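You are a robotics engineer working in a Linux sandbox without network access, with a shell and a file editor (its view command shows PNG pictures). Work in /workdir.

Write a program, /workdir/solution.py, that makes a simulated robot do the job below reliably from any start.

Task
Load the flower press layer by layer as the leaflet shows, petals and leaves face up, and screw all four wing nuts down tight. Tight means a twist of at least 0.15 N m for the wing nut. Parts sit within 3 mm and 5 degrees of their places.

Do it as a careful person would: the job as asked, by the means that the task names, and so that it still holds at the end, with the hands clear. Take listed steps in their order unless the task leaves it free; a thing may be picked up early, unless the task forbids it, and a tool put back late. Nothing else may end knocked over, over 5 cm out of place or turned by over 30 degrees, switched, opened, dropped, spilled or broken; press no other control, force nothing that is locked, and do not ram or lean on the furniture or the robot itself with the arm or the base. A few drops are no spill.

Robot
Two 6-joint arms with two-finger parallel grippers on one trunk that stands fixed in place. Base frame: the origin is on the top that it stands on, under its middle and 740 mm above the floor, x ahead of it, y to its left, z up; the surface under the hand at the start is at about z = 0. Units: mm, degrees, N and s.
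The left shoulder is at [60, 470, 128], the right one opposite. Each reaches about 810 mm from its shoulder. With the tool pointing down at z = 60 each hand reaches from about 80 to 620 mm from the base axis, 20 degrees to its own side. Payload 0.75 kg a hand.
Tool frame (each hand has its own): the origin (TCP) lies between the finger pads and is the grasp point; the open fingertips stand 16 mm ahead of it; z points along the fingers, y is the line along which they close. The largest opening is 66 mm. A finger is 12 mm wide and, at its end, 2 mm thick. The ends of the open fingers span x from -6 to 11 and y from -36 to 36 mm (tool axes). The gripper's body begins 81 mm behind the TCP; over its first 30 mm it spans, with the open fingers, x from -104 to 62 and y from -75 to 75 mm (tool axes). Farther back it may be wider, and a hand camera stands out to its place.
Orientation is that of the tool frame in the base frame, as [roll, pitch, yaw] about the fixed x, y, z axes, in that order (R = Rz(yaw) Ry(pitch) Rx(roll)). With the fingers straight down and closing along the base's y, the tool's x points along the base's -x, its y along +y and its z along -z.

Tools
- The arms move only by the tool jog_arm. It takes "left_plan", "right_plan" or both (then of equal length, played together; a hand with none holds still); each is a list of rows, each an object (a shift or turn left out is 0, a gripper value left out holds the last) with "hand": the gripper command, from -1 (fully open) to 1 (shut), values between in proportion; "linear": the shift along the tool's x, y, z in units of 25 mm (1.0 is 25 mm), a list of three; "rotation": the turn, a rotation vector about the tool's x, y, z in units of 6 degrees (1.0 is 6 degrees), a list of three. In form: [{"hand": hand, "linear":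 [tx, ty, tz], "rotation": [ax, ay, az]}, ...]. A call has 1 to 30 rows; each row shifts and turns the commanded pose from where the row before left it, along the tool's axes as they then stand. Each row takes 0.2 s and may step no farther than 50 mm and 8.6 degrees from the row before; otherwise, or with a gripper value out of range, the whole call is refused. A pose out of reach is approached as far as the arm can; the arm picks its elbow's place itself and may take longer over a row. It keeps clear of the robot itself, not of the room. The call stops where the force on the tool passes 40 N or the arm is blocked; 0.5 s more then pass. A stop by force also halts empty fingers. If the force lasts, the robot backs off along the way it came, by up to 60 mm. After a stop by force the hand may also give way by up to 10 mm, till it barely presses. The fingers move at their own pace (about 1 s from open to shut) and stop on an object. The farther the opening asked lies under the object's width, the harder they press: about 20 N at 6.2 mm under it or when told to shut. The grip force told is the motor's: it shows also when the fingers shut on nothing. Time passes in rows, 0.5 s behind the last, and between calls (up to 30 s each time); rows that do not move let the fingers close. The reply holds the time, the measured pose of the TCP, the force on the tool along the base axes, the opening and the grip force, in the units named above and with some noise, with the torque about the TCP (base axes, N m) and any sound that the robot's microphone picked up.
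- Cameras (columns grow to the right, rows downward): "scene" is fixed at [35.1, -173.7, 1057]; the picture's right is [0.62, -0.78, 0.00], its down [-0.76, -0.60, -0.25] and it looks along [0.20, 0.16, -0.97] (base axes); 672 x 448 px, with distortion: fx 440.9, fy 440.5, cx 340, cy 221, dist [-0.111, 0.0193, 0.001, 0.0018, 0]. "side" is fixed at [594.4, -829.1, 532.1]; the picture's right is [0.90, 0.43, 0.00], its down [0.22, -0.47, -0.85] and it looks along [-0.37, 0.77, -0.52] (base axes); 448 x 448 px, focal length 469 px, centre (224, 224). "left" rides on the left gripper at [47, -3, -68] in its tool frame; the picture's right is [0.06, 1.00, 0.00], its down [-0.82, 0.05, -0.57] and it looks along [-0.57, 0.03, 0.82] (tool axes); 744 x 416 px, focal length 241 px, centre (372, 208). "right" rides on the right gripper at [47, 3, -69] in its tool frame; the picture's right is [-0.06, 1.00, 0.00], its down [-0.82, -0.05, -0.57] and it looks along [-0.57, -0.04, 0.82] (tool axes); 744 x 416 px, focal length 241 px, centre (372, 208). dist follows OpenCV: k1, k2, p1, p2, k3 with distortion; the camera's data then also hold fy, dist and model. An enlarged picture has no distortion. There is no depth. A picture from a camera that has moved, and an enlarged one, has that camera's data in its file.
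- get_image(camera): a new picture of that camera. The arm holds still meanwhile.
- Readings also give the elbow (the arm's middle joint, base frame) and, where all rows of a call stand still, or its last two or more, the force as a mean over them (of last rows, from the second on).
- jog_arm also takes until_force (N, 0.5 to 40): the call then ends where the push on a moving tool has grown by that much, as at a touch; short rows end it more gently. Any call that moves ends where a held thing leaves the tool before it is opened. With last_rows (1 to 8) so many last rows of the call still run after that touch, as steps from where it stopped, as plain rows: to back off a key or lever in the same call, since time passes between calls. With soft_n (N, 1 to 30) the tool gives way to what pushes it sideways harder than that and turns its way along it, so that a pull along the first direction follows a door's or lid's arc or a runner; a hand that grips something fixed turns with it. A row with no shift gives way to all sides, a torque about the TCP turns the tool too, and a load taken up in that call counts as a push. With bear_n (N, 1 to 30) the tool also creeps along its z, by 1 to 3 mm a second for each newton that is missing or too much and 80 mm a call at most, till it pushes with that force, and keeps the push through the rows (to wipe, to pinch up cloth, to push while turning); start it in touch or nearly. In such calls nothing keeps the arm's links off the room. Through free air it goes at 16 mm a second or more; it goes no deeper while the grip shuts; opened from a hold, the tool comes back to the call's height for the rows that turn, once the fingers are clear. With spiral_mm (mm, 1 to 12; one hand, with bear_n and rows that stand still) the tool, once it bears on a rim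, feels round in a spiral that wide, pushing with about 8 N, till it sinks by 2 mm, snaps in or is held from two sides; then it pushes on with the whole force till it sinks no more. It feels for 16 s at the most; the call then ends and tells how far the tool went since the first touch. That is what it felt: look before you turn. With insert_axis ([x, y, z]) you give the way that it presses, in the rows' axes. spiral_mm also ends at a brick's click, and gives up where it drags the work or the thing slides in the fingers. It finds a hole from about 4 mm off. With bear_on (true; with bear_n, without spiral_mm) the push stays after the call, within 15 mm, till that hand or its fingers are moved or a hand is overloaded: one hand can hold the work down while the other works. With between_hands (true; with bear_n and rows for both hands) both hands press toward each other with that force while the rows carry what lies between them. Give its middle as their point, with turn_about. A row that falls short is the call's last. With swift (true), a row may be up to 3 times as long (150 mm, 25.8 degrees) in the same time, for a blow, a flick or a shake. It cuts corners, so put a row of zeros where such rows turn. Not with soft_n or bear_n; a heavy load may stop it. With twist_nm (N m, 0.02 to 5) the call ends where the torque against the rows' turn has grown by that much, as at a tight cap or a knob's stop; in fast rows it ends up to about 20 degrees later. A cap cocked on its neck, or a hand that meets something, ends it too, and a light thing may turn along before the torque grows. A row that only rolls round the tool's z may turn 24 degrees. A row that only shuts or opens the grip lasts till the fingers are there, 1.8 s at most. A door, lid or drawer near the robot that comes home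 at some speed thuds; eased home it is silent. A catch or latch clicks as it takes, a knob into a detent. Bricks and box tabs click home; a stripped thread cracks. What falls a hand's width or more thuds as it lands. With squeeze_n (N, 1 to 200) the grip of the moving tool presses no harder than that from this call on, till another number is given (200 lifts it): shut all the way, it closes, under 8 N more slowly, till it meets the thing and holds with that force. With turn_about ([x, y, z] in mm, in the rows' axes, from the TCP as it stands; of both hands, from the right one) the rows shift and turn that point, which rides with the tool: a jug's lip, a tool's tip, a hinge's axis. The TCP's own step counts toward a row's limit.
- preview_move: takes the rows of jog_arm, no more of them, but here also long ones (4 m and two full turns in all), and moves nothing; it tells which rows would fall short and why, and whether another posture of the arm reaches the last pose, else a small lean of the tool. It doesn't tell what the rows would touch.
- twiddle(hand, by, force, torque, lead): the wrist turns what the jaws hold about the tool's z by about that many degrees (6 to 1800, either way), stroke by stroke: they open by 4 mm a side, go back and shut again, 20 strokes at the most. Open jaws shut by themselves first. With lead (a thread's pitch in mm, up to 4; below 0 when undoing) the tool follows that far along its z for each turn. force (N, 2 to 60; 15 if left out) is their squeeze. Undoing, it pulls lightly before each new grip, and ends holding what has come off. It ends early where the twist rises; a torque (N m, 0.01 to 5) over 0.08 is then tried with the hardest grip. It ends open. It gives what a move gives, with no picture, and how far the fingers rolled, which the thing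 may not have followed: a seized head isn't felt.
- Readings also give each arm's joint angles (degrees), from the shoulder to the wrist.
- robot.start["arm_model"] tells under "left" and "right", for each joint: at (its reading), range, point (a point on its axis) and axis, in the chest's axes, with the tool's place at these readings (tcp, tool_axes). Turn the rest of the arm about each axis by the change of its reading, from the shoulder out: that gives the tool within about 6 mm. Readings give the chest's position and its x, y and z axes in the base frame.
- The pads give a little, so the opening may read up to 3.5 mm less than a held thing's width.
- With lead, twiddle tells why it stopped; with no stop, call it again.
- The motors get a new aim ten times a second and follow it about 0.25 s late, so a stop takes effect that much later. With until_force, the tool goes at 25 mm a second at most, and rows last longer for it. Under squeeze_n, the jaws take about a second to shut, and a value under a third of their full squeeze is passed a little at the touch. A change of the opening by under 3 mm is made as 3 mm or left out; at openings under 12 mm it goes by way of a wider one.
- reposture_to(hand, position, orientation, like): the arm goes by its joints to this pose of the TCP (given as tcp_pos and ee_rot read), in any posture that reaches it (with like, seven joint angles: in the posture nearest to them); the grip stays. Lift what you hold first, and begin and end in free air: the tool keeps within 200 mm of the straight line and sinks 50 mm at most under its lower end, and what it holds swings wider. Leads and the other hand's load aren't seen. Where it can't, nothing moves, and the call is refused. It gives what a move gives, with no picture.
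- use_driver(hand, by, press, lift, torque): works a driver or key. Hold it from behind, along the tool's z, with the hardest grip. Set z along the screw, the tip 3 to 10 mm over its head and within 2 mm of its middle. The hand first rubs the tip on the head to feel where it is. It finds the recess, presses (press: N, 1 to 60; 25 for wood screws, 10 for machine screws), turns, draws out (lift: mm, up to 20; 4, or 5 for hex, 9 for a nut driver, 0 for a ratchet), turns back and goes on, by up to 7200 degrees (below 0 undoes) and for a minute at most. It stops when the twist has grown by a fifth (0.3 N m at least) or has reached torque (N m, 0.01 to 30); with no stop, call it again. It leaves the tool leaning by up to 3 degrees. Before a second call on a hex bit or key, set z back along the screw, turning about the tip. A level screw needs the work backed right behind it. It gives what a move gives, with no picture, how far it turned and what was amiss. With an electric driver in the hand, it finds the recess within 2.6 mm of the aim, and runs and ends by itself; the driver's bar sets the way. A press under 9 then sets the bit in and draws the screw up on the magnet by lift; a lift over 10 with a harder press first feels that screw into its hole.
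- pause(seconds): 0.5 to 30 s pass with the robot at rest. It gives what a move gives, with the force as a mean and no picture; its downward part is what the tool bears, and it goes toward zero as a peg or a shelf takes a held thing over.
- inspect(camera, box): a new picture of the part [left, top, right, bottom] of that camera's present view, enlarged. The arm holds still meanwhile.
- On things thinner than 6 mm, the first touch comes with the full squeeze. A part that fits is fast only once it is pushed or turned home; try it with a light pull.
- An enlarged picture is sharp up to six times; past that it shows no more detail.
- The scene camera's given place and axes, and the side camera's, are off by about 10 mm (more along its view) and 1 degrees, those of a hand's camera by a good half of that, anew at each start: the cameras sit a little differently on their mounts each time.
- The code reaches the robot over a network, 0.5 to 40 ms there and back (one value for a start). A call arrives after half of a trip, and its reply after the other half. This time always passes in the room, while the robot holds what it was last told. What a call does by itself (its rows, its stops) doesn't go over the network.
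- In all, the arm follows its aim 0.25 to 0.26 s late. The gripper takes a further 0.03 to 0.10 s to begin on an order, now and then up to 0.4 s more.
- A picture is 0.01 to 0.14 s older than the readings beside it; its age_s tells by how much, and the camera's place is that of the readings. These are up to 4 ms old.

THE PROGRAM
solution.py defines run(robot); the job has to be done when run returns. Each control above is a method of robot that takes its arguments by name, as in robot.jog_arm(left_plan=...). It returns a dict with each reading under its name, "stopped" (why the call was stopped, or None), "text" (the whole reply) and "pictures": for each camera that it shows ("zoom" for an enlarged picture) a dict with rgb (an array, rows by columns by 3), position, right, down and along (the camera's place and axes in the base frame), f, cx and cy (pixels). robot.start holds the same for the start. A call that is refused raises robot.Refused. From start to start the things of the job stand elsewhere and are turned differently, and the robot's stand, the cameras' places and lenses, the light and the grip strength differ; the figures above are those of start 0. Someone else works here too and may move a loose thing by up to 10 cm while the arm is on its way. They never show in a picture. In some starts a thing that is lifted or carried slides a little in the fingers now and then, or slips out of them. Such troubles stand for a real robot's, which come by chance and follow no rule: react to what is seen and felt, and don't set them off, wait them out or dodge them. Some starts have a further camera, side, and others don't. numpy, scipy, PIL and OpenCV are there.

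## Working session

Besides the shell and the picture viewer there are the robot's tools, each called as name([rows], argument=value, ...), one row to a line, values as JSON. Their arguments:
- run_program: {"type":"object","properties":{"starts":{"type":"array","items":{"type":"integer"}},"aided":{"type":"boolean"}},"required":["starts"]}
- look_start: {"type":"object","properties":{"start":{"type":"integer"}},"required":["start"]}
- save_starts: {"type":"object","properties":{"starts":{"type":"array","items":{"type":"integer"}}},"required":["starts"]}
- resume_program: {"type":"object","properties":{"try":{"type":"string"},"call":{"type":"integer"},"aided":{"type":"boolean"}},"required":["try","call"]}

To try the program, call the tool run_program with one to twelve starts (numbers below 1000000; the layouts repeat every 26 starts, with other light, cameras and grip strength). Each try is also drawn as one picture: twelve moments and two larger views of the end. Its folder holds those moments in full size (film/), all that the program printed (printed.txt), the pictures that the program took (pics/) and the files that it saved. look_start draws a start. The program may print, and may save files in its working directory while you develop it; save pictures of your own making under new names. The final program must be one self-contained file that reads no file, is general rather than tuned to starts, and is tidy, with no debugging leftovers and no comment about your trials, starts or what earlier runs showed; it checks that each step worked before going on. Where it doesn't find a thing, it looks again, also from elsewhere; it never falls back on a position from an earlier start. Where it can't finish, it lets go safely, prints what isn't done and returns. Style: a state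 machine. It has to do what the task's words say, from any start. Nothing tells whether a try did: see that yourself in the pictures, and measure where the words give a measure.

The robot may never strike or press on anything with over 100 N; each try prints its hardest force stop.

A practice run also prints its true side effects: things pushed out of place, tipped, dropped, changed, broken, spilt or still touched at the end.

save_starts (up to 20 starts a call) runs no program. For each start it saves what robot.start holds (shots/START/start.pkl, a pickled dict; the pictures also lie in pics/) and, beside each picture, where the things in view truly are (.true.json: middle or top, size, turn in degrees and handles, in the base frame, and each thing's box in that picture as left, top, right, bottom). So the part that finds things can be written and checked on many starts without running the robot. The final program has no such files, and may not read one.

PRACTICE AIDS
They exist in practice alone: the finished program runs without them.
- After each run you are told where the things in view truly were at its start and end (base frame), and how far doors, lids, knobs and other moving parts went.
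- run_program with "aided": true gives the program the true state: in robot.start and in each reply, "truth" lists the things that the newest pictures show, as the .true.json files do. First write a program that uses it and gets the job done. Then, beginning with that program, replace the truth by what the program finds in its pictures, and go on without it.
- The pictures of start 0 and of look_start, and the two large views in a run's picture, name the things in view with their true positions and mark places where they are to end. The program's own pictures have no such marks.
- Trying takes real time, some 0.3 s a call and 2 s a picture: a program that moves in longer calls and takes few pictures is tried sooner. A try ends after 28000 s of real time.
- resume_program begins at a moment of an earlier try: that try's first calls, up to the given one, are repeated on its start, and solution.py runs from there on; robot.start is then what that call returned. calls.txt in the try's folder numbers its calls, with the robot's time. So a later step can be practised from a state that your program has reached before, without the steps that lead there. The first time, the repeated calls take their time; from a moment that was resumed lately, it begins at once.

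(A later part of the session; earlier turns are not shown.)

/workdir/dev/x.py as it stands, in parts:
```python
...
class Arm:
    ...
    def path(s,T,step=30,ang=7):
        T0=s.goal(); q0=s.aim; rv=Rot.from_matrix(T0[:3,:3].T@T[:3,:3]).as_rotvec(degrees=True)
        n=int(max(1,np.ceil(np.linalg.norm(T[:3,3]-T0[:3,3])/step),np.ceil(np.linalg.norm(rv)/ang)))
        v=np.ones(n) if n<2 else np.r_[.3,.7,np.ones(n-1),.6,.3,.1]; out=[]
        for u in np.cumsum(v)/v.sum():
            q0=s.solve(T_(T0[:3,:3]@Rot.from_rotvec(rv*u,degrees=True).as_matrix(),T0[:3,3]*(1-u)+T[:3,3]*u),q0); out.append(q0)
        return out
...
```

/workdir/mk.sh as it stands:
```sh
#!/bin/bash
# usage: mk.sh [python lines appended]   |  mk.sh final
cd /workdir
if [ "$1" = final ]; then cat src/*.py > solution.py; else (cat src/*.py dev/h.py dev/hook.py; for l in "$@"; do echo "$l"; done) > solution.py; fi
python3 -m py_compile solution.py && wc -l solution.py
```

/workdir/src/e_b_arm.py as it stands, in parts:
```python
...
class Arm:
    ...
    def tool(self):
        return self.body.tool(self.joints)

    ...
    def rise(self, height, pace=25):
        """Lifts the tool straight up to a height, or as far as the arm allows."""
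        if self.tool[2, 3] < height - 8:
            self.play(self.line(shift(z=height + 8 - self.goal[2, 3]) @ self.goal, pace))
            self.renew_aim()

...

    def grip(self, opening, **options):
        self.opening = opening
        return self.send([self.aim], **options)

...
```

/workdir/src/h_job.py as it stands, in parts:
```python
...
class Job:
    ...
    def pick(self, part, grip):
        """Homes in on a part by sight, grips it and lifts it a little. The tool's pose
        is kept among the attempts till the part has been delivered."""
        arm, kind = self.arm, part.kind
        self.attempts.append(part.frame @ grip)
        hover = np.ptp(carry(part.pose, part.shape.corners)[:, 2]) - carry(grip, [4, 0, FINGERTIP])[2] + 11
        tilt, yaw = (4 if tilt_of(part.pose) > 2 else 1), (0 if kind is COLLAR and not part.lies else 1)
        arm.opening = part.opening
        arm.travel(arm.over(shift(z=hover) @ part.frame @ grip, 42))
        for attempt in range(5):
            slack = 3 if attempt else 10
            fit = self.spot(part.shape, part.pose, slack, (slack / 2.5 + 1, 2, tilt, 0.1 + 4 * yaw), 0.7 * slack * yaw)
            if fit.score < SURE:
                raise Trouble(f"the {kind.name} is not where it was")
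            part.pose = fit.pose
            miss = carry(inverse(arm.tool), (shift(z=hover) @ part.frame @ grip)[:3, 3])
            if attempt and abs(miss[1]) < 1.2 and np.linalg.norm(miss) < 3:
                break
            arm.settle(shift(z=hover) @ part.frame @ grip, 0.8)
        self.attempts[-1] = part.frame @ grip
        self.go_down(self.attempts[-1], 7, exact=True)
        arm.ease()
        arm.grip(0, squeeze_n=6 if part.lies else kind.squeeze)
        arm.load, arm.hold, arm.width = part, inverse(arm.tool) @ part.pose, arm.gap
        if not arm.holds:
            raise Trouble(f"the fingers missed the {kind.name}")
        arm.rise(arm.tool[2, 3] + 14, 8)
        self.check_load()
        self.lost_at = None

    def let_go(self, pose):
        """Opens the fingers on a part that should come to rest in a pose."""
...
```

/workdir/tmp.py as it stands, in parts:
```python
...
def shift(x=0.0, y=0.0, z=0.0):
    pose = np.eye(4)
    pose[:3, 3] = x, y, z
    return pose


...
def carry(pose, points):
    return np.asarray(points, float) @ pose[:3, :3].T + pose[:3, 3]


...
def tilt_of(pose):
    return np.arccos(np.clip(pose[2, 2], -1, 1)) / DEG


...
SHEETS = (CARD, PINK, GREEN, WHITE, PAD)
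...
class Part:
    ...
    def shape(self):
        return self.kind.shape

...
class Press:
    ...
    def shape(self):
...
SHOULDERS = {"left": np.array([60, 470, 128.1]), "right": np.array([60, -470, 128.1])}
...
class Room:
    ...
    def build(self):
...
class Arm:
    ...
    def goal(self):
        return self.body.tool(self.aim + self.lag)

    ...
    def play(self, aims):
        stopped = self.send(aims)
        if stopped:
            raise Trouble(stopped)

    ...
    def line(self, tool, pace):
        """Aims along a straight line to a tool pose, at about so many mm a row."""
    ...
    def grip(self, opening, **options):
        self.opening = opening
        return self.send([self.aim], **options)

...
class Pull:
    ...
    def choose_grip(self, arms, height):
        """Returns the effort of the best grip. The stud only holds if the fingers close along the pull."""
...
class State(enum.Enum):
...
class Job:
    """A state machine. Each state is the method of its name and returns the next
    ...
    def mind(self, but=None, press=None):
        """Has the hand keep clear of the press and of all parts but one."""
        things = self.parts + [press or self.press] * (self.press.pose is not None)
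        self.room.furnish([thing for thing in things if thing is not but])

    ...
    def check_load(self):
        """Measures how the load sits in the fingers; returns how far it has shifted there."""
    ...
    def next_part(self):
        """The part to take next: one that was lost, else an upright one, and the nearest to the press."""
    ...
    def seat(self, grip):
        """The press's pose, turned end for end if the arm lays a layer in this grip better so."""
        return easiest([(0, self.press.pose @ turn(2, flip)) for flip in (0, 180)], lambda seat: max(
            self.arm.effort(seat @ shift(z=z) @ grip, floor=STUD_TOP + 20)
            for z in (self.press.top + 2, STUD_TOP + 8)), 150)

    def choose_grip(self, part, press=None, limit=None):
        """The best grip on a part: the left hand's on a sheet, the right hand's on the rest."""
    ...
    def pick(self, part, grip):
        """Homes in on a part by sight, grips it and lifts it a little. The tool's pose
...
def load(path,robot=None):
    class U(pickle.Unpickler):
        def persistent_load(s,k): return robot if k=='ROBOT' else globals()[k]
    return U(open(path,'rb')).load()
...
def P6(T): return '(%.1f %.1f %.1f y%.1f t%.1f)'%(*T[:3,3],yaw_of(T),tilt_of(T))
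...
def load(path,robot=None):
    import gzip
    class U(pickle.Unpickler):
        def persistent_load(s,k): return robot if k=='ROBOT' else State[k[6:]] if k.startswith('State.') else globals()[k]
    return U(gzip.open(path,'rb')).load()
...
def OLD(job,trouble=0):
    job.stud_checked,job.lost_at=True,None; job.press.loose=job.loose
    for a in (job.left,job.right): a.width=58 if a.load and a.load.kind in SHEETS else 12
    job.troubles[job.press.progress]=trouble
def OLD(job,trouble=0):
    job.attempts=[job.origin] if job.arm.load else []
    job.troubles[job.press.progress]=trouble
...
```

View /workdir/v/a.jpg

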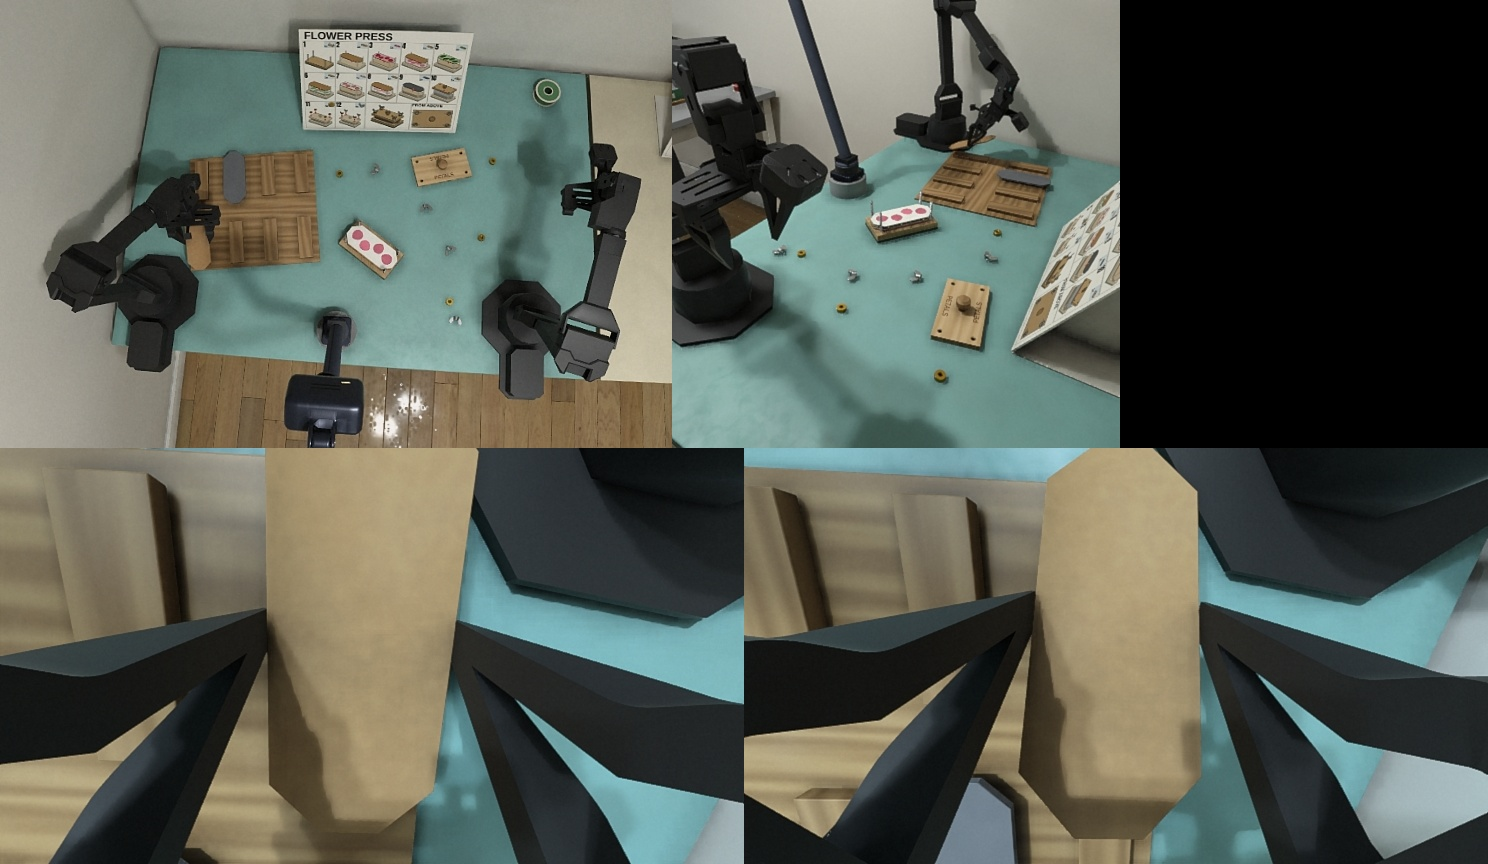

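```bash
cd /workdir; cat > dev/exp.py <<'EOF'
def EXP(job):
    OLD(job,0); job.room.build(); job.mind()
    def lay(self):
        arm,press=self.arm,self.press
        part=self.next_part(); grip=self.choose_grip(part); seat=self.seat(grip)
        self.pick(part,grip); print('picked',P6(arm.carried),arm.joints)
        def look(txt):
            try: sh=self.check_load()
            except Trouble as e: sh=-1
            c=carry(arm.carried,part.shape.corners); r=np.hypot(*(c[:,:2]-SHOULDERS['left'][:2]).T)
            print(self.robot.n,txt,'shift %.1f'%sh,P6(arm.carried),'aslant %.1f'%tilt_of(grip@arm.hold),'r %.0f z %.0f'%(r.min(),c[r.argmin(),2]),arm.force)
        home=arm.goal.copy(); look('home')
        def go(T,txt): arm.play(arm.line(T,8)); look(txt)
        go(shift(18,-14)@home,'out')
        go(shift(18,-14,45)@home,'out up')
        go(shift(18,-14,3)@home,'out down')
        go(shift(0,0,3)@home,'back')
        for z in (6,10,14,18,24,30,40): go(shift(z=z)@home,'up %d'%z)
        return State.DONE
    Job.lay_layer=lay
EOF
./mk.sh "$(cat dev/exp.py)" 'RESUME="/workdir/runs/048_start9/st/0361_LAY_LAYER.pkl"' 'FIX=EXP'
python3 - <<'EOF'
import glob,json,numpy as np
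SHEET = np.array([(73, -11), (73, 11), (54, 30), (-54, 30),(-73, 11), (-73, -11), (-54, -30), (54, -30)], float)
for d in sorted(glob.glob('/workdir/shots/*'),key=lambda s:int(s.split('/')[-1])):
    f=glob.glob(d+'/pics/*scene.true.json')
    if not f: continue
    T=json.load(open(f[0])); T=T if isinstance(T,list) else T.get('things',T)
    rs=[]
    for t in T:
        if t['name'] in('press card','blotter','press pad'):
            a=np.radians(t.get('turn',t.get('yaw',0))); R=np.array([[np.cos(a),-np.sin(a)],[np.sin(a),np.cos(a)]])
            rs.append(np.hypot(*(SHEET@R.T+t['centre'][:2]-[60,470]).T).min())
    print(d.split('/')[-1],np.sort(rs)[:2].round(),end='; ')
EOF
```

```text
2251 solution.py
0 [129. 209.]; 1 [140. 204.]; 2 [137. 147.]; 3 [129. 192.]; 4 [112. 124.]; 5 [127. 129.]; 6 [119. 191.]; 7 [122. 187.]; 8 [127. 183.]; 9 [114. 195.]; 10 [128. 183.]; 11 [139. 199.]; 12 [140. 148.]; 13 [133. 216.]; 14 [117. 170.]; 15 [157. 231.]; 16 [148. 209.]; 17 [116. 174.]; 18 [121. 167.]; 19 [118. 194.]; 20 [125. 133.]; 21 [143. 185.]; 22 [176. 254.]; 23 [129. 183.]; 24 [117. 179.]; 25 [127. 132.]; 
```

resume_program(try="048_start9", call=361, aided=true)

```text
start 9: the program ran to its end; ended at 608 s after 36 calls; force stops 0; side effects: press card is still touched; picture: runs/050_start9/film.png
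truly, at the start (base frame, mm): press base middle [279.0, -42.0, 37.0], turned 86.0 degrees; press card middle [237.0, 100.0, 18.0], turned 7.0 degrees; blotter middle [398.0, 215.0, 17.0], turned 7.0 degrees; press card middle [224.0, 189.0, 18.0], turned 8.0 degrees; blotter middle [372.0, 393.0, 17.0], turned 10.0 degrees; press card middle [211.0, 278.0, 18.0], turned 10.0 degrees; blotter middle [411.0, 125.0, 17.0], turned 10.0 degrees; press card middle [198.0, 367.0, 18.0], turned 7.0 degrees; press pad middle [385.0, 304.0, 19.0], turned 8.0 degrees; top board middle [456.0, -251.0, 19.0], turned -74.0 degrees; collar middle [96.0, -283.0, 5.0], turned 150.0 degrees; collar middle [418.0, 23.0, 5.0], turned -57.0 degrees; collar middle [269.0, -362.0, 5.0], turned -107.0 degrees; collar middle [485.0, -392.0, 5.0], turned 99.0 degrees; wing nut middle [438.0, -73.0, 7.0], turned 159.0 degrees; wing nut middle [339.0, -213.0, 7.0], turned -79.0 degrees
truly, at the end (base frame, mm): press base middle [217.0, -74.0, 37.0], turned 55.0 degrees; press card middle [217.0, -75.0, 23.0], turned 56.0 degrees; blotter middle [218.0, -74.0, 26.0], turned 56.0 degrees; press card middle [215.0, -73.0, 28.0], turned 56.0 degrees; blotter middle [217.0, -75.0, 31.0], turned 55.0 degrees; press card middle [216.0, -74.0, 33.0], turned 55.0 degrees; blotter middle [218.0, -75.0, 36.0], turned -124.0 degrees; press card middle [196.0, 368.0, 74.0], turned 8.0 degrees; press pad middle [385.0, 304.0, 19.0], turned 8.0 degrees; top board middle [456.0, -251.0, 19.0], turned -74.0 degrees; collar middle [96.0, -283.0, 5.0], turned 150.0 degrees; collar middle [418.0, 23.0, 5.0], turned -57.0 degrees; collar middle [269.0, -362.0, 5.0], turned -107.0 degrees; collar middle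 [485.0, -392.0, 5.0], turned 99.0 degrees; wing nut middle [438.0, -73.0, 7.0], turned 159.0 degrees; wing nut middle [339.0, -213.0, 7.0], turned -79.0 degrees
picked (184.5 371.2 32.8 y7.3 t0.4) [ 24.46 -10.28 143.05  12.02  63.95  22.  ]
375 home shift 0.1 (184.6 371.2 32.8 y7.3 t0.5) aslant 1.1 r 101 z 33 [ 0.1 -0.4 -7.2]
377 out shift 1.8 (204.4 358.0 34.6 y7.3 t2.4) aslant 2.5 r 125 z 36 [-5.3  3.3 -2.1]
379 out up shift 0.5 (203.7 356.8 76.9 y7.1 t1.2) aslant 2.3 r 125 z 79 [-0.2 -0.7 -6.3]
381 out down shift 0.6 (208.2 355.9 40.4 y7.2 t2.5) aslant 2.5 r 129 z 41 [ 0.9 -0.8  4.1]
383 back shift 0.3 (189.0 369.1 37.5 y7.4 t1.6) aslant 2.4 r 106 z 39 [ 6.8 -3.2 -0.8]
385 up 6 shift 0.0 (188.0 370.0 39.7 y7.3 t1.7) aslant 2.4 r 104 z 41 [ 3.7 -2.7 -3.2]
387 up 10 shift 3.1 (187.4 370.2 42.6 y7.9 t4.1) aslant 4.8 r 104 z 42 [ 2.4 -1.9 -6. ]
389 up 14 shift 5.3 (186.8 370.2 46.6 y8.2 t7.8) aslant 8.7 r 104 z 42 [ 1.2 -1.  -7.1]
391 up 18 shift 5.7 (185.9 370.1 51.3 y8.4 t12.1) aslant 13.0 r 104 z 42 [ 0.6 -1.6 -6.3]
393 up 24 shift 4.6 (186.2 370.5 56.2 y8.4 t15.5) aslant 16.5 r 104 z 43 [ 0.4 -1.1 -6.1]
395 up 30 shift 2.2 (186.0 370.3 62.0 y8.4 t17.2) aslant 18.2 r 104 z 48 [ 0.   0.5 -5.7]
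397 up 40 shift 2.0 (186.3 370.5 72.5 y8.3 t18.7) aslant 19.7 r 105 z 57 [-0.3  0.  -6. ]
calls 397 time 608.4
```

```bash
cd /workdir; python3 - <<'EOF'
import sys; sys.path.insert(0,'dev'); from sub import *
sub('e_b_arm.py','''    def grip(self, opening, **options):''','''    def stand_off(self, margin):
        """Draws the load out to a margin from the arm's own foot, where it could catch in rising."""
        corners = (carry(self.carried, self.load.shape.corners) - SHOULDERS[self.side]) * [1, 1, 0]
        nearest = min(corners, key=np.linalg.norm)
        if np.linalg.norm(nearest) < margin:
            self.play(self.line(shift(*nearest * (margin / np.linalg.norm(nearest) - 1)) @ self.goal, 8))

    def grip(self, opening, **options):''')
sub('h_job.py','''        arm.rise(arm.tool[2, 3] + 14, 8)
        self.check_load()
''','''        arm.rise(arm.tool[2, 3] + 14, 8)
        if kind in SHEETS:
            arm.stand_off(130)
        self.check_load()
''')
EOF
cp -r src /tmp/src_051; ./mk.sh 'STOP_AT=lambda j: j.troubles.total()>7 or j.setbacks>3'
```

```text
2239 solution.py
```

run_program(starts=[0,3,4,9,12,15,22,25,1,6,10,11], aided=true)

```text
start 0: the program ran to its end; ended at 2934 s after 1987 calls; force stops 0; side effects: none; picture: runs/051_start0/film.png
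truly, at the start (base frame, mm): press base middle [299.0, -99.0, 37.0], turned -4.0 degrees; press card middle [181.0, 56.0, 18.0], turned 9.0 degrees; blotter middle [338.0, 177.0, 17.0], turned 9.0 degrees; press card middle [165.0, 144.0, 18.0], turned 11.0 degrees; blotter middle [305.0, 354.0, 17.0], turned 12.0 degrees; press card middle [148.0, 233.0, 18.0], turned 12.0 degrees; blotter middle [354.0, 88.0, 17.0], turned 12.0 degrees; press card middle [132.0, 321.0, 18.0], turned 9.0 degrees; press pad middle [321.0, 265.0, 19.0], turned 11.0 degrees; top board middle [465.0, -259.0, 19.0], turned -82.0 degrees; collar middle [464.0, -47.0, 5.0], turned -123.0 degrees; collar middle [186.0, -185.0, 5.0], turned -80.0 degrees; collar middle [292.0, -318.0, 5.0], turned -16.0 degrees; collar middle [274.0, -276.0, 5.0], turned -7.0 degrees; wing nut middle [129.0, -61.0, 7.0], turned 88.0 degrees; wing nut middle [191.0, -244.0, 7.0], turned -99.0 degrees
truly, at the end (base frame, mm): press base middle [257.0, -68.0, 37.0], turned -19.0 degrees; press card middle [256.0, -68.0, 23.0], turned 161.0 degrees; blotter middle [257.0, -68.0, 26.0], turned 162.0 degrees; press card middle [258.0, -69.0, 28.0], turned 162.0 degrees; blotter middle [259.0, -68.0, 31.0], turned 160.0 degrees; press card middle [259.0, -68.0, 33.0], turned 160.0 degrees; blotter middle [258.0, -67.0, 36.0], turned 161.0 degrees; press card middle [259.0, -68.0, 38.0], turned 159.0 degrees; press pad middle [258.0, -68.0, 42.0], turned 160.0 degrees; top board middle [258.0, -68.0, 63.0], turned 161.0 degrees; collar middle [208.0, -21.0, 61.0], turned 17.0 degrees; collar middle [307.0, -115.0, 61.0], turned -28.0 degrees; collar middle [190.0, -74.0, 61.0], turned 43.0 degrees; collar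 middle [325.0, -62.0, 61.0], turned 40.0 degrees; wing nut middle [307.0, -115.0, 75.0], turned 46.0 degrees; wing nut middle [208.0, -21.0, 75.0], turned 74.0 degrees
[511] FETCH_PART: the collar is not where it was
The press is loaded and screwed down.
calls 1987 time 2933.8

start 3: the program ran to its end; ended at 2912 s after 1999 calls; force stops 0; side effects: none; picture: runs/051_start3/film.png
truly, at the start (base frame, mm): press base middle [374.0, -107.0, 37.0], turned 107.0 degrees; press card middle [187.0, 94.0, 18.0], turned -10.0 degrees; blotter middle [374.0, 157.0, 17.0], turned -10.0 degrees; press card middle [200.0, 183.0, 18.0], turned -9.0 degrees; blotter middle [401.0, 335.0, 17.0], turned -7.0 degrees; press card middle [213.0, 272.0, 18.0], turned -7.0 degrees; blotter middle [361.0, 68.0, 17.0], turned -7.0 degrees; press card middle [227.0, 361.0, 18.0], turned -10.0 degrees; press pad middle [388.0, 246.0, 19.0], turned -9.0 degrees; top board middle [453.0, -347.0, 19.0], turned 162.0 degrees; collar middle [488.0, -90.0, 5.0], turned 101.0 degrees; collar middle [276.0, -132.0, 5.0], turned -32.0 degrees; collar middle [167.0, -192.0, 5.0], turned 78.0 degrees; collar middle [148.0, -149.0, 5.0], turned 5.0 degrees; wing nut middle [213.0, -257.0, 7.0], turned 65.0 degrees; wing nut middle [261.0, -193.0, 7.0], turned 161.0 degrees
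truly, at the end (base frame, mm): press base middle [232.0, -67.0, 37.0], turned 140.0 degrees; press card middle [231.0, -68.0, 23.0], turned -38.0 degrees; blotter middle [231.0, -69.0, 26.0], turned -39.0 degrees; press card middle [232.0, -68.0, 28.0], turned -38.0 degrees; blotter middle [232.0, -67.0, 31.0], turned 141.0 degrees; press card middle [233.0, -67.0, 33.0], turned 139.0 degrees; blotter middle [233.0, -67.0, 36.0], turned -41.0 degrees; press card middle [233.0, -66.0, 38.0], turned 139.0 degrees; press pad middle [233.0, -67.0, 42.0], turned -40.0 degrees; top board middle [232.0, -67.0, 63.0], turned -40.0 degrees; collar middle [296.0, -85.0, 61.0], turned 168.0 degrees; collar middle [166.0, -49.0, 61.0], turned 43.0 degrees; collar middle [261.0, -128.0, 61.0], turned 137.0 degrees; collar middle [202.0, -6.0, 61.0], turned 77.0 degrees; wing nut middle [261.0, -129.0, 75.0], turned 29.0 degrees; wing nut middle [202.0, -6.0, 75.0], turned -28.0 degrees
[805] FETCH_PART: the wing nut has not stayed where it was put
[925] FETCH_PART: the wing nut is not where it was
[1027] FETCH_PART: stopped in row 4 (right hand): the held thing left the tool; the commanded pose is now the measured one
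The press is loaded and screwed down.
calls 1999 time 2912.5

start 4: the program ran to its end; ended at 2057 s after 1240 calls; force stops 0; side effects: none; picture: runs/051_start4/film.png
truly, at the start (base frame, mm): press base middle [336.0, 77.0, 37.0], turned 159.0 degrees; press card middle [256.0, 234.0, 18.0], turned 1.0 degrees; blotter middle [427.0, 332.0, 17.0], turned 1.0 degrees; press card middle [251.0, 324.0, 18.0], turned 3.0 degrees; blotter middle [419.0, 512.0, 17.0], turned 4.0 degrees; press card middle [247.0, 414.0, 18.0], turned 4.0 degrees; blotter middle [431.0, 242.0, 17.0], turned 4.0 degrees; press card middle [243.0, 504.0, 18.0], turned 1.0 degrees; press pad middle [423.0, 422.0, 19.0], turned 3.0 degrees; top board middle [448.0, -100.0, 19.0], turned 106.0 degrees; collar middle [162.0, 166.0, 5.0], turned -81.0 degrees; collar middle [282.0, -87.0, 5.0], turned 96.0 degrees; collar middle [87.0, -199.0, 5.0], turned -6.0 degrees; collar middle [364.0, -218.0, 5.0], turned -79.0 degrees; wing nut middle [73.0, -39.0, 7.0], turned -145.0 degrees; wing nut middle [308.0, -129.0, 7.0], turned 87.0 degrees
truly, at the end (base frame, mm): press base middle [230.0, -61.0, 37.0], turned 164.0 degrees; press card middle [230.0, -61.0, 24.0], turned 164.0 degrees; blotter middle [228.0, -61.0, 26.0], turned -16.0 degrees; press card middle [231.0, -62.0, 28.0], turned 165.0 degrees; blotter middle [230.0, -61.0, 31.0], turned 165.0 degrees; press card middle [230.0, -63.0, 33.0], turned 164.0 degrees; blotter middle [231.0, -62.0, 36.0], turned -16.0 degrees; press card middle [231.0, -61.0, 38.0], turned 164.0 degrees; press pad middle [231.0, -62.0, 42.0], turned 164.0 degrees; top board middle [230.0, -61.0, 64.0], turned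 -16.0 degrees; collar middle [297.0, -52.0, 61.0], turned 45.0 degrees; collar middle [178.0, -17.0, 61.0], turned 134.0 degrees; collar middle [282.0, -106.0, 61.0], turned 55.0 degrees; collar middle [163.0, -71.0, 61.0], turned -11.0 degrees; wing nut middle [73.0, -39.0, 7.0], turned -145.0 degrees; wing nut middle [178.0, -17.0, 76.0], turned 110.0 degrees
[751] FETCH_PART: the arm fell short
[1130] FETCH_PART: the arm fell short
[1166] FETCH_PART: the arm fell short
[1202] FETCH_PART: the arm fell short
[1240] FETCH_PART: the arm fell short
stop at RECOVER 1240 2057.2
calls 1240 time 2057.2

start 9: the program ran to its end; ended at 2626 s after 1767 calls; force stops 0; side effects: none; picture: runs/051_start9/film.png
truly, at the start (base frame, mm): press base middle [279.0, -42.0, 37.0], turned 86.0 degrees; press card middle [237.0, 100.0, 18.0], turned 7.0 degrees; blotter middle [398.0, 215.0, 17.0], turned 7.0 degrees; press card middle [224.0, 189.0, 18.0], turned 8.0 degrees; blotter middle [372.0, 393.0, 17.0], turned 10.0 degrees; press card middle [211.0, 278.0, 18.0], turned 10.0 degrees; blotter middle [411.0, 125.0, 17.0], turned 10.0 degrees; press card middle [198.0, 367.0, 18.0], turned 7.0 degrees; press pad middle [385.0, 304.0, 19.0], turned 8.0 degrees; top board middle [456.0, -251.0, 19.0], turned -74.0 degrees; collar middle [96.0, -283.0, 5.0], turned 150.0 degrees; collar middle [418.0, 23.0, 5.0], turned -57.0 degrees; collar middle [269.0, -362.0, 5.0], turned -107.0 degrees; collar middle [485.0, -392.0, 5.0], turned 99.0 degrees; wing nut middle [438.0, -73.0, 7.0], turned 159.0 degrees; wing nut middle [339.0, -213.0, 7.0], turned -79.0 degrees
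truly, at the end (base frame, mm): press base middle [214.0, -80.0, 37.0], turned 48.0 degrees; press card middle [215.0, -81.0, 23.0], turned 48.0 degrees; blotter middle [215.0, -81.0, 26.0], turned 47.0 degrees; press card middle [215.0, -80.0, 28.0], turned 48.0 degrees; blotter middle [214.0, -79.0, 31.0], turned 49.0 degrees; press card middle [214.0, -80.0, 33.0], turned 49.0 degrees; blotter middle [215.0, -81.0, 36.0], turned -132.0 degrees; press card middle [216.0, -81.0, 38.0], turned 48.0 degrees; press pad middle [216.0, -81.0, 42.0], turned 48.0 degrees; top board middle [215.0, -80.0, 63.0], turned -133.0 degrees; collar middle [152.0, -106.0, 61.0], turned 138.0 degrees; collar middle [277.0, -54.0, 61.0], turned 18.0 degrees; collar middle [236.0, -16.0, 61.0], turned -45.0 degrees; collar middle [193.0, -144.0, 61.0], turned 167.0 degrees; wing nut middle [152.0, -107.0, 75.0], turned -113.0 degrees; wing nut middle [193.0, -145.0, 75.0], turned 57.0 degrees
[638] FETCH_PART: the wing nut is not where it was
[827] FETCH_PART: stopped in row 4 (right hand): the held thing left the tool; the commanded pose is now the measured one
[1097] FETCH_PART: the wing nut has not stayed where it was put
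The press is loaded and screwed down.
calls 1767 time 2626.1

start 12: the program ran to its end; ended at 2291 s after 1413 calls; force stops 0; side effects: none; picture: runs/051_start12/film.png
truly, at the start (base frame, mm): press base middle [313.0, 31.0, 37.0], turned 121.0 degrees; press card middle [254.0, 213.0, 18.0], turned -5.0 degrees; blotter middle [436.0, 290.0, 17.0], turned -5.0 degrees; press card middle [260.0, 302.0, 18.0], turned -4.0 degrees; blotter middle [448.0, 470.0, 17.0], turned -2.0 degrees; press card middle [266.0, 392.0, 18.0], turned -2.0 degrees; blotter middle [430.0, 201.0, 17.0], turned -2.0 degrees; press card middle [273.0, 482.0, 18.0], turned -5.0 degrees; press pad middle [442.0, 380.0, 19.0], turned -4.0 degrees; top board middle [385.0, -265.0, 19.0], turned -29.0 degrees; collar middle [104.0, -349.0, 5.0], turned 179.0 degrees; collar middle [284.0, -117.0, 5.0], turned 112.0 degrees; collar middle [80.0, -145.0, 5.0], turned 129.0 degrees; collar middle [207.0, -230.0, 5.0], turned 131.0 degrees; wing nut middle [88.0, -11.0, 7.0], turned -42.0 degrees; wing nut middle [338.0, -152.0, 7.0], turned 141.0 degrees
truly, at the end (base frame, mm): press base middle [239.0, -39.0, 37.0], turned 157.0 degrees; press card middle [238.0, -41.0, 24.0], turned 157.0 degrees; blotter middle [238.0, -39.0, 26.0], turned -24.0 degrees; press card middle [239.0, -38.0, 28.0], turned 157.0 degrees; blotter middle [238.0, -39.0, 31.0], turned 156.0 degrees; press card middle [240.0, -40.0, 33.0], turned 157.0 degrees; blotter middle [238.0, -40.0, 36.0], turned -23.0 degrees; press card middle [239.0, -39.0, 38.0], turned 157.0 degrees; press pad middle [240.0, -40.0, 42.0], turned 157.0 degrees; top board middle [239.0, -39.0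, 64.0], turned 157.0 degrees; collar middle [307.0, -38.0, 61.0], turned -115.0 degrees; collar middle [193.0, 11.0, 61.0], turned 144.0 degrees; collar middle [286.0, -89.0, 61.0], turned -176.0 degrees; collar middle [171.0, -40.0, 61.0], turned -165.0 degrees; wing nut middle [88.0, -11.0, 7.0], turned -42.0 degrees; wing nut middle [171.0, -41.0, 76.0], turned -66.0 degrees
[537] SET_COLLAR: the collar is not where it was
[615] SET_COLLAR: stopped in row 4 (right hand): the held thing left the tool; the commanded pose is now the measured one
[697] SET_COLLAR: stopped in row 4 (right hand): the held thing left the tool; the commanded pose is now the measured one
[939] FETCH_PART: the arm fell short
[989] FETCH_PART: the wing nut is not in the fingers as it should be
[1146] FETCH_PART: the arm fell short
[1374] FETCH_PART: there is no room for the hand
[1413] FETCH_PART: the arm fell short
stop at RECOVER 1413 2290.5
calls 1413 time 2290.5

start 15: the program ran to its end; ended at 2582 s after 1759 calls; force stops 0; side effects: none; picture: runs/051_start15/film.png
truly, at the start (base frame, mm): press base middle [411.0, -154.0, 37.0], turned 95.0 degrees; press card middle [200.0, 48.0, 18.0], turned -5.0 degrees; blotter middle [380.0, 128.0, 17.0], turned -5.0 degrees; press card middle [205.0, 138.0, 18.0], turned -3.0 degrees; blotter middle [391.0, 308.0, 17.0], turned -2.0 degrees; press card middle [210.0, 228.0, 18.0], turned -2.0 degrees; blotter middle [375.0, 38.0, 17.0], turned -2.0 degrees; press card middle [215.0, 318.0, 18.0], turned -5.0 degrees; press pad middle [386.0, 218.0, 19.0], turned -3.0 degrees; top board middle [475.0, -406.0, 19.0], turned -98.0 degrees; collar middle [333.0, -262.0, 5.0], turned 67.0 degrees; collar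 middle [128.0, -277.0, 5.0], turned -75.0 degrees; collar middle [487.0, -159.0, 5.0], turned -147.0 degrees; collar middle [273.0, -32.0, 5.0], turned -78.0 degrees; wing nut middle [324.0, -187.0, 7.0], turned -16.0 degrees; wing nut middle [225.0, -261.0, 7.0], turned 178.0 degrees
truly, at the end (base frame, mm): press base middle [230.0, -84.0, 37.0], turned 145.0 degrees; press card middle [229.0, -85.0, 23.0], turned -36.0 degrees; blotter middle [231.0, -83.0, 26.0], turned -36.0 degrees; press card middle [230.0, -83.0, 28.0], turned -35.0 degrees; blotter middle [230.0, -85.0, 31.0], turned 145.0 degrees; press card middle [231.0, -84.0, 33.0], turned 144.0 degrees; blotter middle [230.0, -84.0, 36.0], turned -36.0 degrees; press card middle [231.0, -84.0, 38.0], turned 145.0 degrees; press pad middle [231.0, -83.0, 42.0], turned 145.0 degrees; top board middle [230.0, -83.0, 63.0], turned -36.0 degrees; collar middle [264.0, -142.0, 61.0], turned 122.0 degrees; collar middle [164.0, -71.0, 61.0], turned -76.0 degrees; collar middle [296.0, -97.0, 61.0], turned 126.0 degrees; collar middle [196.0, -25.0, 61.0], turned -9.0 degrees; wing nut middle [196.0, -25.0, 75.0], turned -6.0 degrees; wing nut middle [164.0, -71.0, 75.0], turned -51.0 degrees
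The press is loaded and screwed down.
calls 1759 time 2581.7

start 22: the program ran to its end; ended at 3005 s after 2011 calls; force stops 0; side effects: none; picture: runs/051_start22/film.png
truly, at the start (base frame, mm): press base middle [315.0, -135.0, 37.0], turned 98.0 degrees; press card middle [184.0, 19.0, 18.0], turned -7.0 degrees; blotter middle [368.0, 93.0, 17.0], turned -7.0 degrees; press card middle [192.0, 108.0, 18.0], turned -5.0 degrees; blotter middle [384.0, 272.0, 17.0], turned -4.0 degrees; press card middle [201.0, 198.0, 18.0], turned -4.0 degrees; blotter middle [360.0, 3.0, 17.0], turned -4.0 degrees; press card middle [209.0, 288.0, 18.0], turned -7.0 degrees; press pad middle [376.0, 182.0, 19.0], turned -5.0 degrees; top board middle [400.0, -334.0, 19.0], turned 109.0 degrees; collar middle [410.0, -75.0, 5.0], turned 53.0 degrees; collar middle [282.0, -439.0, 5.0], turned 118.0 degrees; collar middle [284.0, -301.0, 5.0], turned 148.0 degrees; collar middle [441.0, -165.0, 5.0], turned -4.0 degrees; wing nut middle [179.0, -80.0, 7.0], turned -156.0 degrees; wing nut middle [154.0, -215.0, 7.0], turned 166.0 degrees
truly, at the end (base frame, mm): press base middle [219.0, -118.0, 37.0], turned 150.0 degrees; press card middle [220.0, -117.0, 23.0], turned 150.0 degrees; blotter middle [219.0, -117.0, 26.0], turned -30.0 degrees; press card middle [220.0, -119.0, 28.0], turned -29.0 degrees; blotter middle [219.0, -118.0, 31.0], turned -31.0 degrees; press card middle [220.0, -118.0, 33.0], turned -31.0 degrees; blotter middle [218.0, -118.0, 36.0], turned -30.0 degrees; press card middle [218.0, -119.0, 38.0], turned 150.0 degrees; press pad middle [218.0, -117.0, 42.0], turned -30.0 degrees; top board middle [218.0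, -118.0, 63.0], turned 150.0 degrees; collar middle [179.0, -63.0, 61.0], turned 120.0 degrees; collar middle [286.0, -125.0, 61.0], turned 153.0 degrees; collar middle [258.0, -173.0, 61.0], turned -147.0 degrees; collar middle [152.0, -112.0, 61.0], turned 66.0 degrees; wing nut middle [179.0, -63.0, 75.0], turned -12.0 degrees; wing nut middle [259.0, -173.0, 75.0], turned 136.0 degrees
[310] LAY_LAYER: stopped in row 8 (left hand): the held thing left the tool; the commanded pose is now the measured one
[351] LAY_LAYER: stopped in row 5 (left hand): the held thing left the tool; the commanded pose is now the measured one
[1310] FETCH_PART: stopped in row 7 (right hand): the held thing left the tool; the commanded pose is now the measured one
The press is loaded and screwed down.
calls 2011 time 3005.4

start 25: the program ran to its end; ended at 3290 s after 2279 calls; force stops 0; side effects: none; picture: runs/051_start25/film.png
truly, at the start (base frame, mm): press base middle [395.0, 65.0, 37.0], turned 9.0 degrees; press card middle [252.0, 230.0, 18.0], turned -3.0 degrees; blotter middle [430.0, 316.0, 17.0], turned -3.0 degrees; press card middle [254.0, 320.0, 18.0], turned -1.0 degrees; blotter middle [434.0, 496.0, 17.0], turned 0.0 degrees; press card middle [256.0, 410.0, 18.0], turned 0.0 degrees; blotter middle [428.0, 226.0, 17.0], turned 0.0 degrees; press card middle [258.0, 500.0, 18.0], turned -3.0 degrees; press pad middle [432.0, 406.0, 19.0], turned -1.0 degrees; top board middle [404.0, -238.0, 19.0], turned 172.0 degrees; collar middle [265.0, -396.0, 5.0], turned 28.0 degrees; collar middle [454.0, -100.0, 5.0], turned 102.0 degrees; collar middle [248.0, 37.0, 5.0], turned -106.0 degrees; collar middle [501.0, -66.0, 5.0],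 turned -14.0 degrees; wing nut middle [221.0, -48.0, 7.0], turned 108.0 degrees; wing nut middle [314.0, -53.0, 7.0], turned 129.0 degrees
truly, at the end (base frame, mm): press base middle [223.0, -56.0, 37.0], turned -39.0 degrees; press card middle [222.0, -56.0, 23.0], turned 141.0 degrees; blotter middle [222.0, -57.0, 26.0], turned 141.0 degrees; press card middle [223.0, -56.0, 28.0], turned 142.0 degrees; blotter middle [224.0, -57.0, 31.0], turned 142.0 degrees; press card middle [224.0, -56.0, 33.0], turned 141.0 degrees; blotter middle [222.0, -55.0, 36.0], turned -40.0 degrees; press card middle [223.0, -56.0, 38.0], turned 140.0 degrees; press pad middle [225.0, -56.0, 42.0], turned 141.0 degrees; top board middle [224.0, -56.0, 63.0], turned -39.0 degrees; collar middle [158.0, -39.0, 61.0], turned 89.0 degrees; collar middle [193.0, 4.0, 61.0], turned -90.0 degrees; collar middle [255.0, -117.0, 60.0], turned -45.0 degrees; collar middle [289.0, -72.0, 61.0], turned 108.0 degrees; wing nut middle [192.0, 5.0, 75.0], turned -102.0 degrees; wing nut middle [289.0, -72.0, 75.0], turned -47.0 degrees
[138] MOVE_PRESS: the wing nut has not stayed where it was put
[973] FETCH_PART: the fingers missed the wing nut
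[1022] FIND_PRESS: the press is not to be seen
[1197] FETCH_PART: the wing nut has not stayed where it was put
The press is loaded and screwed down.
calls 2279 time 3289.6

start 1: the program ran to its end; ended at 2738 s after 1834 calls; force stops 0; side effects: none; picture: runs/051_start1/film.png
truly, at the start (base frame, mm): press base middle [395.0, -29.0, 37.0], turned 19.0 degrees; press card middle [262.0, 114.0, 18.0], turned 1.0 degrees; blotter middle [434.0, 212.0, 17.0], turned 1.0 degrees; press card middle [258.0, 204.0, 18.0], turned 3.0 degrees; blotter middle [426.0, 392.0, 17.0], turned 4.0 degrees; press card middle [254.0, 293.0, 18.0], turned 4.0 degrees; blotter middle [438.0, 122.0, 17.0], turned 4.0 degrees; press card middle [250.0, 383.0, 18.0], turned 1.0 degrees; press pad middle [430.0, 302.0, 19.0], turned 3.0 degrees; top board middle [453.0, -173.0, 19.0], turned -6.0 degrees; collar middle [196.0, -58.0, 5.0], turned 78.0 degrees; collar middle [225.0, -109.0, 5.0], turned 68.0 degrees; collar middle [334.0, -150.0, 5.0], turned 116.0 degrees; collar middle [200.0, -364.0, 5.0], turned -113.0 degrees; wing nut middle [178.0, -125.0, 7.0], turned -161.0 degrees; wing nut middle [335.0, -209.0, 7.0], turned -30.0 degrees
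truly, at the end (base frame, mm): press base middle [230.0, -62.0, 37.0], turned -26.0 degrees; press card middle [231.0, -62.0, 23.0], turned 154.0 degrees; blotter middle [229.0, -63.0, 26.0], turned -25.0 degrees; press card middle [231.0, -61.0, 28.0], turned 155.0 degrees; blotter middle [231.0, -63.0, 31.0], turned 154.0 degrees; press card middle [229.0, -64.0, 33.0], turned 154.0 degrees; blotter middle [230.0, -63.0, 36.0], turned -26.0 degrees; press card middle [229.0, -63.0, 38.0], turned 154.0 degrees; press pad middle [231.0, -63.0, 42.0], turned 154.0 degrees; top board middle [230.0, -63.0, 63.0], turned 154.0 degrees; collar middle [187.0, -9.0, 61.0], turned 158.0 degrees; collar middle [298.0, -63.0, 61.0], turned 125.0 degrees; collar middle [273.0, -114.0, 61.0], turned 168.0 degrees; collar middle [162.0, -59.0, 61.0], turned -59.0 degrees; wing nut middle [273.0, -114.0, 75.0], turned 90.0 degrees; wing nut middle [186.0, -9.0, 75.0], turned 45.0 degrees
[431] LAY_LAYER: stopped in row 7 (left hand): the held thing left the tool; the commanded pose is now the measured one
[877] FETCH_PART: stopped in row 4 (right hand): the held thing left the tool; the commanded pose is now the measured one
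The press is loaded and screwed down.
calls 1834 time 2738.1

start 6: the program ran to its end; ended at 552 s after 303 calls; force stops 0; side effects: none; picture: runs/051_start6/film.png
truly, at the start (base frame, mm): press base middle [371.0, -27.0, 37.0], turned 15.0 degrees; press card middle [229.0, 104.0, 18.0], turned 2.0 degrees; blotter middle [400.0, 203.0, 17.0], turned 2.0 degrees; press card middle [224.0, 194.0, 18.0], turned 3.0 degrees; blotter middle [390.0, 383.0, 17.0], turned 5.0 degrees; press card middle [219.0, 284.0, 18.0], turned 5.0 degrees; blotter middle [404.0, 113.0, 17.0], turned 5.0 degrees; press card middle [214.0, 374.0, 18.0], turned 2.0 degrees; press pad middle [395.0, 293.0, 19.0], turned 3.0 degrees; top board middle [439.0, -248.0, 19.0], turned -90.0 degrees; collar middle [132.0, -317.0, 5.0], turned 70.0 degrees; collar middle [192.0, -63.0, 5.0], turned -10.0 degrees; collar middle [201.0, -5.0, 5.0], turned 81.0 degrees; collar middle [441.0, -400.0, 5.0], turned 180.0 degrees; wing nut middle [293.0, -255.0, 7.0], turned 98.0 degrees; wing nut middle [246.0, -254.0, 7.0], turned 28.0 degrees
truly, at the end (base frame, mm): press base middle [239.0, -46.0, 37.0], turned -13.0 degrees; press card middle [240.0, -47.0, 24.0], turned 167.0 degrees; blotter middle [400.0, 203.0, 17.0], turned 2.0 degrees; press card middle [224.0, 194.0, 18.0], turned 3.0 degrees; blotter middle [390.0, 383.0, 17.0], turned 5.0 degrees; press card middle [219.0, 284.0, 18.0], turned 5.0 degrees; blotter middle [404.0, 113.0, 17.0], turned 5.0 degrees; press card middle [214.0, 374.0, 18.0], turned 2.0 degrees; press pad middle [395.0, 293.0, 19.0], turned 3.0 degrees; top board middle [439.0, -248.0, 19.0], turned -90.0 degrees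; collar middle [132.0, -317.0, 5.0], turned 70.0 degrees; collar middle [178.0, -206.0, 5.0], turned -11.0 degrees; collar middle [127.0, -157.0, 5.0], turned 79.0 degrees; collar middle [441.0, -400.0, 5.0], turned 180.0 degrees; wing nut middle [293.0, -255.0, 7.0], turned 98.0 degrees; wing nut middle [246.0, -254.0, 7.0], turned 28.0 degrees
[230] LAY_LAYER: no pink blotter is to be seen
[254] LAY_LAYER: no pink blotter is to be seen
[279] LAY_LAYER: no pink blotter is to be seen
[303] LAY_LAYER: no pink blotter is to be seen
stop at RECOVER 303 552.3
calls 303 time 552.3

start 10: the program ran to its end; ended at 642 s after 363 calls; force stops 0; side effects: none; picture: runs/051_start10/film.png
truly, at the start (base frame, mm): press base middle [274.0, -53.0, 37.0], turned -107.0 degrees; press card middle [210.0, 119.0, 18.0], turned -8.0 degrees; blotter middle [396.0, 187.0, 17.0], turned -8.0 degrees; press card middle [221.0, 208.0, 18.0], turned -7.0 degrees; blotter middle [418.0, 366.0, 17.0], turned -5.0 degrees; press card middle [232.0, 298.0, 18.0], turned -5.0 degrees; blotter middle [385.0, 98.0, 17.0], turned -5.0 degrees; press card middle [243.0, 387.0, 18.0], turned -8.0 degrees; press pad middle [407.0, 276.0, 19.0], turned -7.0 degrees; top board middle [443.0, -118.0, 19.0], turned -102.0 degrees; collar middle [380.0, 10.0, 5.0], turned -108.0 degrees; collar middle [353.0, -450.0, 5.0], turned -6.0 degrees; collar middle [279.0, -475.0, 5.0], turned 55.0 degrees; collar middle [202.0, -186.0, 5.0], turned 173.0 degrees; wing nut middle [341.0, -198.0, 7.0], turned 6.0 degrees; wing nut middle [92.0, -240.0, 7.0], turned 119.0 degrees
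truly, at the end (base frame, mm): press base middle [181.0, -64.0, 37.0], turned -119.0 degrees; press card middle [182.0, -65.0, 24.0], turned -120.0 degrees; blotter middle [181.0, -65.0, 26.0], turned 60.0 degrees; press card middle [179.0, -64.0, 28.0], turned -119.0 degrees; blotter middle [138.0, 36.0, 4.0], turned 67.0 degrees; press card middle [232.0, 298.0, 18.0], turned -5.0 degrees; blotter middle [385.0, 98.0, 17.0], turned -5.0 degrees; press card middle [243.0, 387.0, 18.0], turned -8.0 degrees; press pad middle [407.0, 276.0, 19.0], turned -7.0 degrees; top board middle [443.0, -118.0, 19.0], turned -102.0 degrees; collar middle [353.0, -450.0, 5.0], turned -6.0 degrees; collar middle [279.0, -475.0, 5.0], turned 55.0 degrees; collar middle [202.0, -186.0, 5.0], turned 173.0 degrees; wing nut middle [234.0, -257.0, 7.0], turned -29.0 degrees; wing nut middle [341.0, -198.0, 7.0], turned 6.0 degrees; wing nut middle [92.0, -240.0, 7.0], turned 119.0 degrees
[289] LAY_LAYER: stopped in row 18 (left hand): the held thing left the tool; the commanded pose is now the measured one
[313] LAY_LAYER: no green blotter is to be seen
[338] LAY_LAYER: no green blotter is to be seen
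[363] LAY_LAYER: no green blotter is to be seen
stop at RECOVER 363 641.8
calls 363 time 641.8

start 11: the program ran to its end; ended at 2263 s after 1316 calls; force stops 0; side effects: none; picture: runs/051_start11/film.png
truly, at the start (base frame, mm): press base middle [315.0, -25.0, 37.0], turned -155.0 degrees; press card middle [250.0, 118.0, 18.0], turned -2.0 degrees; blotter middle [427.0, 205.0, 17.0], turned -2.0 degrees; press card middle [251.0, 208.0, 18.0], turned -1.0 degrees; blotter middle [430.0, 385.0, 17.0], turned 1.0 degrees; press card middle [253.0, 298.0, 18.0], turned 1.0 degrees; blotter middle [426.0, 115.0, 17.0], turned 1.0 degrees; press card middle [254.0, 388.0, 18.0], turned -2.0 degrees; press pad middle [429.0, 295.0, 19.0], turned -1.0 degrees; top board middle [362.0, -203.0, 19.0], turned 65.0 degrees; collar middle [463.0, -370.0, 5.0], turned -141.0 degrees; collar middle [458.0, -73.0, 5.0], turned 53.0 degrees; collar middle [90.0, -251.0, 5.0], turned 3.0 degrees; wing nut middle [142.0, -170.0, 7.0], turned 21.0 degrees; wing nut middle [209.0, -254.0, 7.0], turned 7.0 degrees; wing nut middle [345.0, -362.0, 7.0], turned -157.0 degrees
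truly, at the end (base frame, mm): press base middle [229.0, -48.0, 37.0], turned 159.0 degrees; press card middle [229.0, -48.0, 24.0], turned 159.0 degrees; blotter middle [229.0, -49.0, 26.0], turned 159.0 degrees; press card middle [230.0, -47.0, 28.0], turned 159.0 degrees; blotter middle [229.0, -47.0, 31.0], turned 159.0 degrees; press card middle [229.0, -49.0, 38.0], turned -20.0 degrees; blotter middle [228.0, -50.0, 36.0], turned -21.0 degrees; press card middle [228.0, -50.0, 33.0], turned 159.0 degrees; press pad middle [230.0, -49.0, 42.0], turned -21.0 degrees; top board middle [229.0, -48.0, 64.0], turned -21.0 degrees; collar middle [296.0, -44.0, 61.0], turned -71.0 degrees; collar middle [276.0, -96.0, 61.0], turned -156.0 degrees; collar middle [182.0, 0.0, 61.0], turned -118.0 degrees; collar middle [161.0, -52.0, 61.0], turned 76.0 degrees; wing nut middle [161.0, -52.0, 80.0], turned -86.0 degrees; wing nut middle [277.0, -96.0, 76.0], turned -78.0 degrees
[31] CALIBRATE: the views of the base do not agree
[97] CALIBRATE: the views of the base do not agree
[363] LAY_LAYER: the card hangs aslant in the fingers
[522] SIGHT_PRESS: the card does not lie in its place
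[586] SIGHT_PRESS: the press is not where it was
[765] SET_COLLAR: the collar hangs aslant in the fingers
[906] START_NUT: the wing nut is not where it was
[1316] START_NUT: stopped in row 3 (right hand): the held thing left the tool; the commanded pose is now the measured one
stop at RECOVER 1316 2262.6
calls 1316 time 2262.6
```

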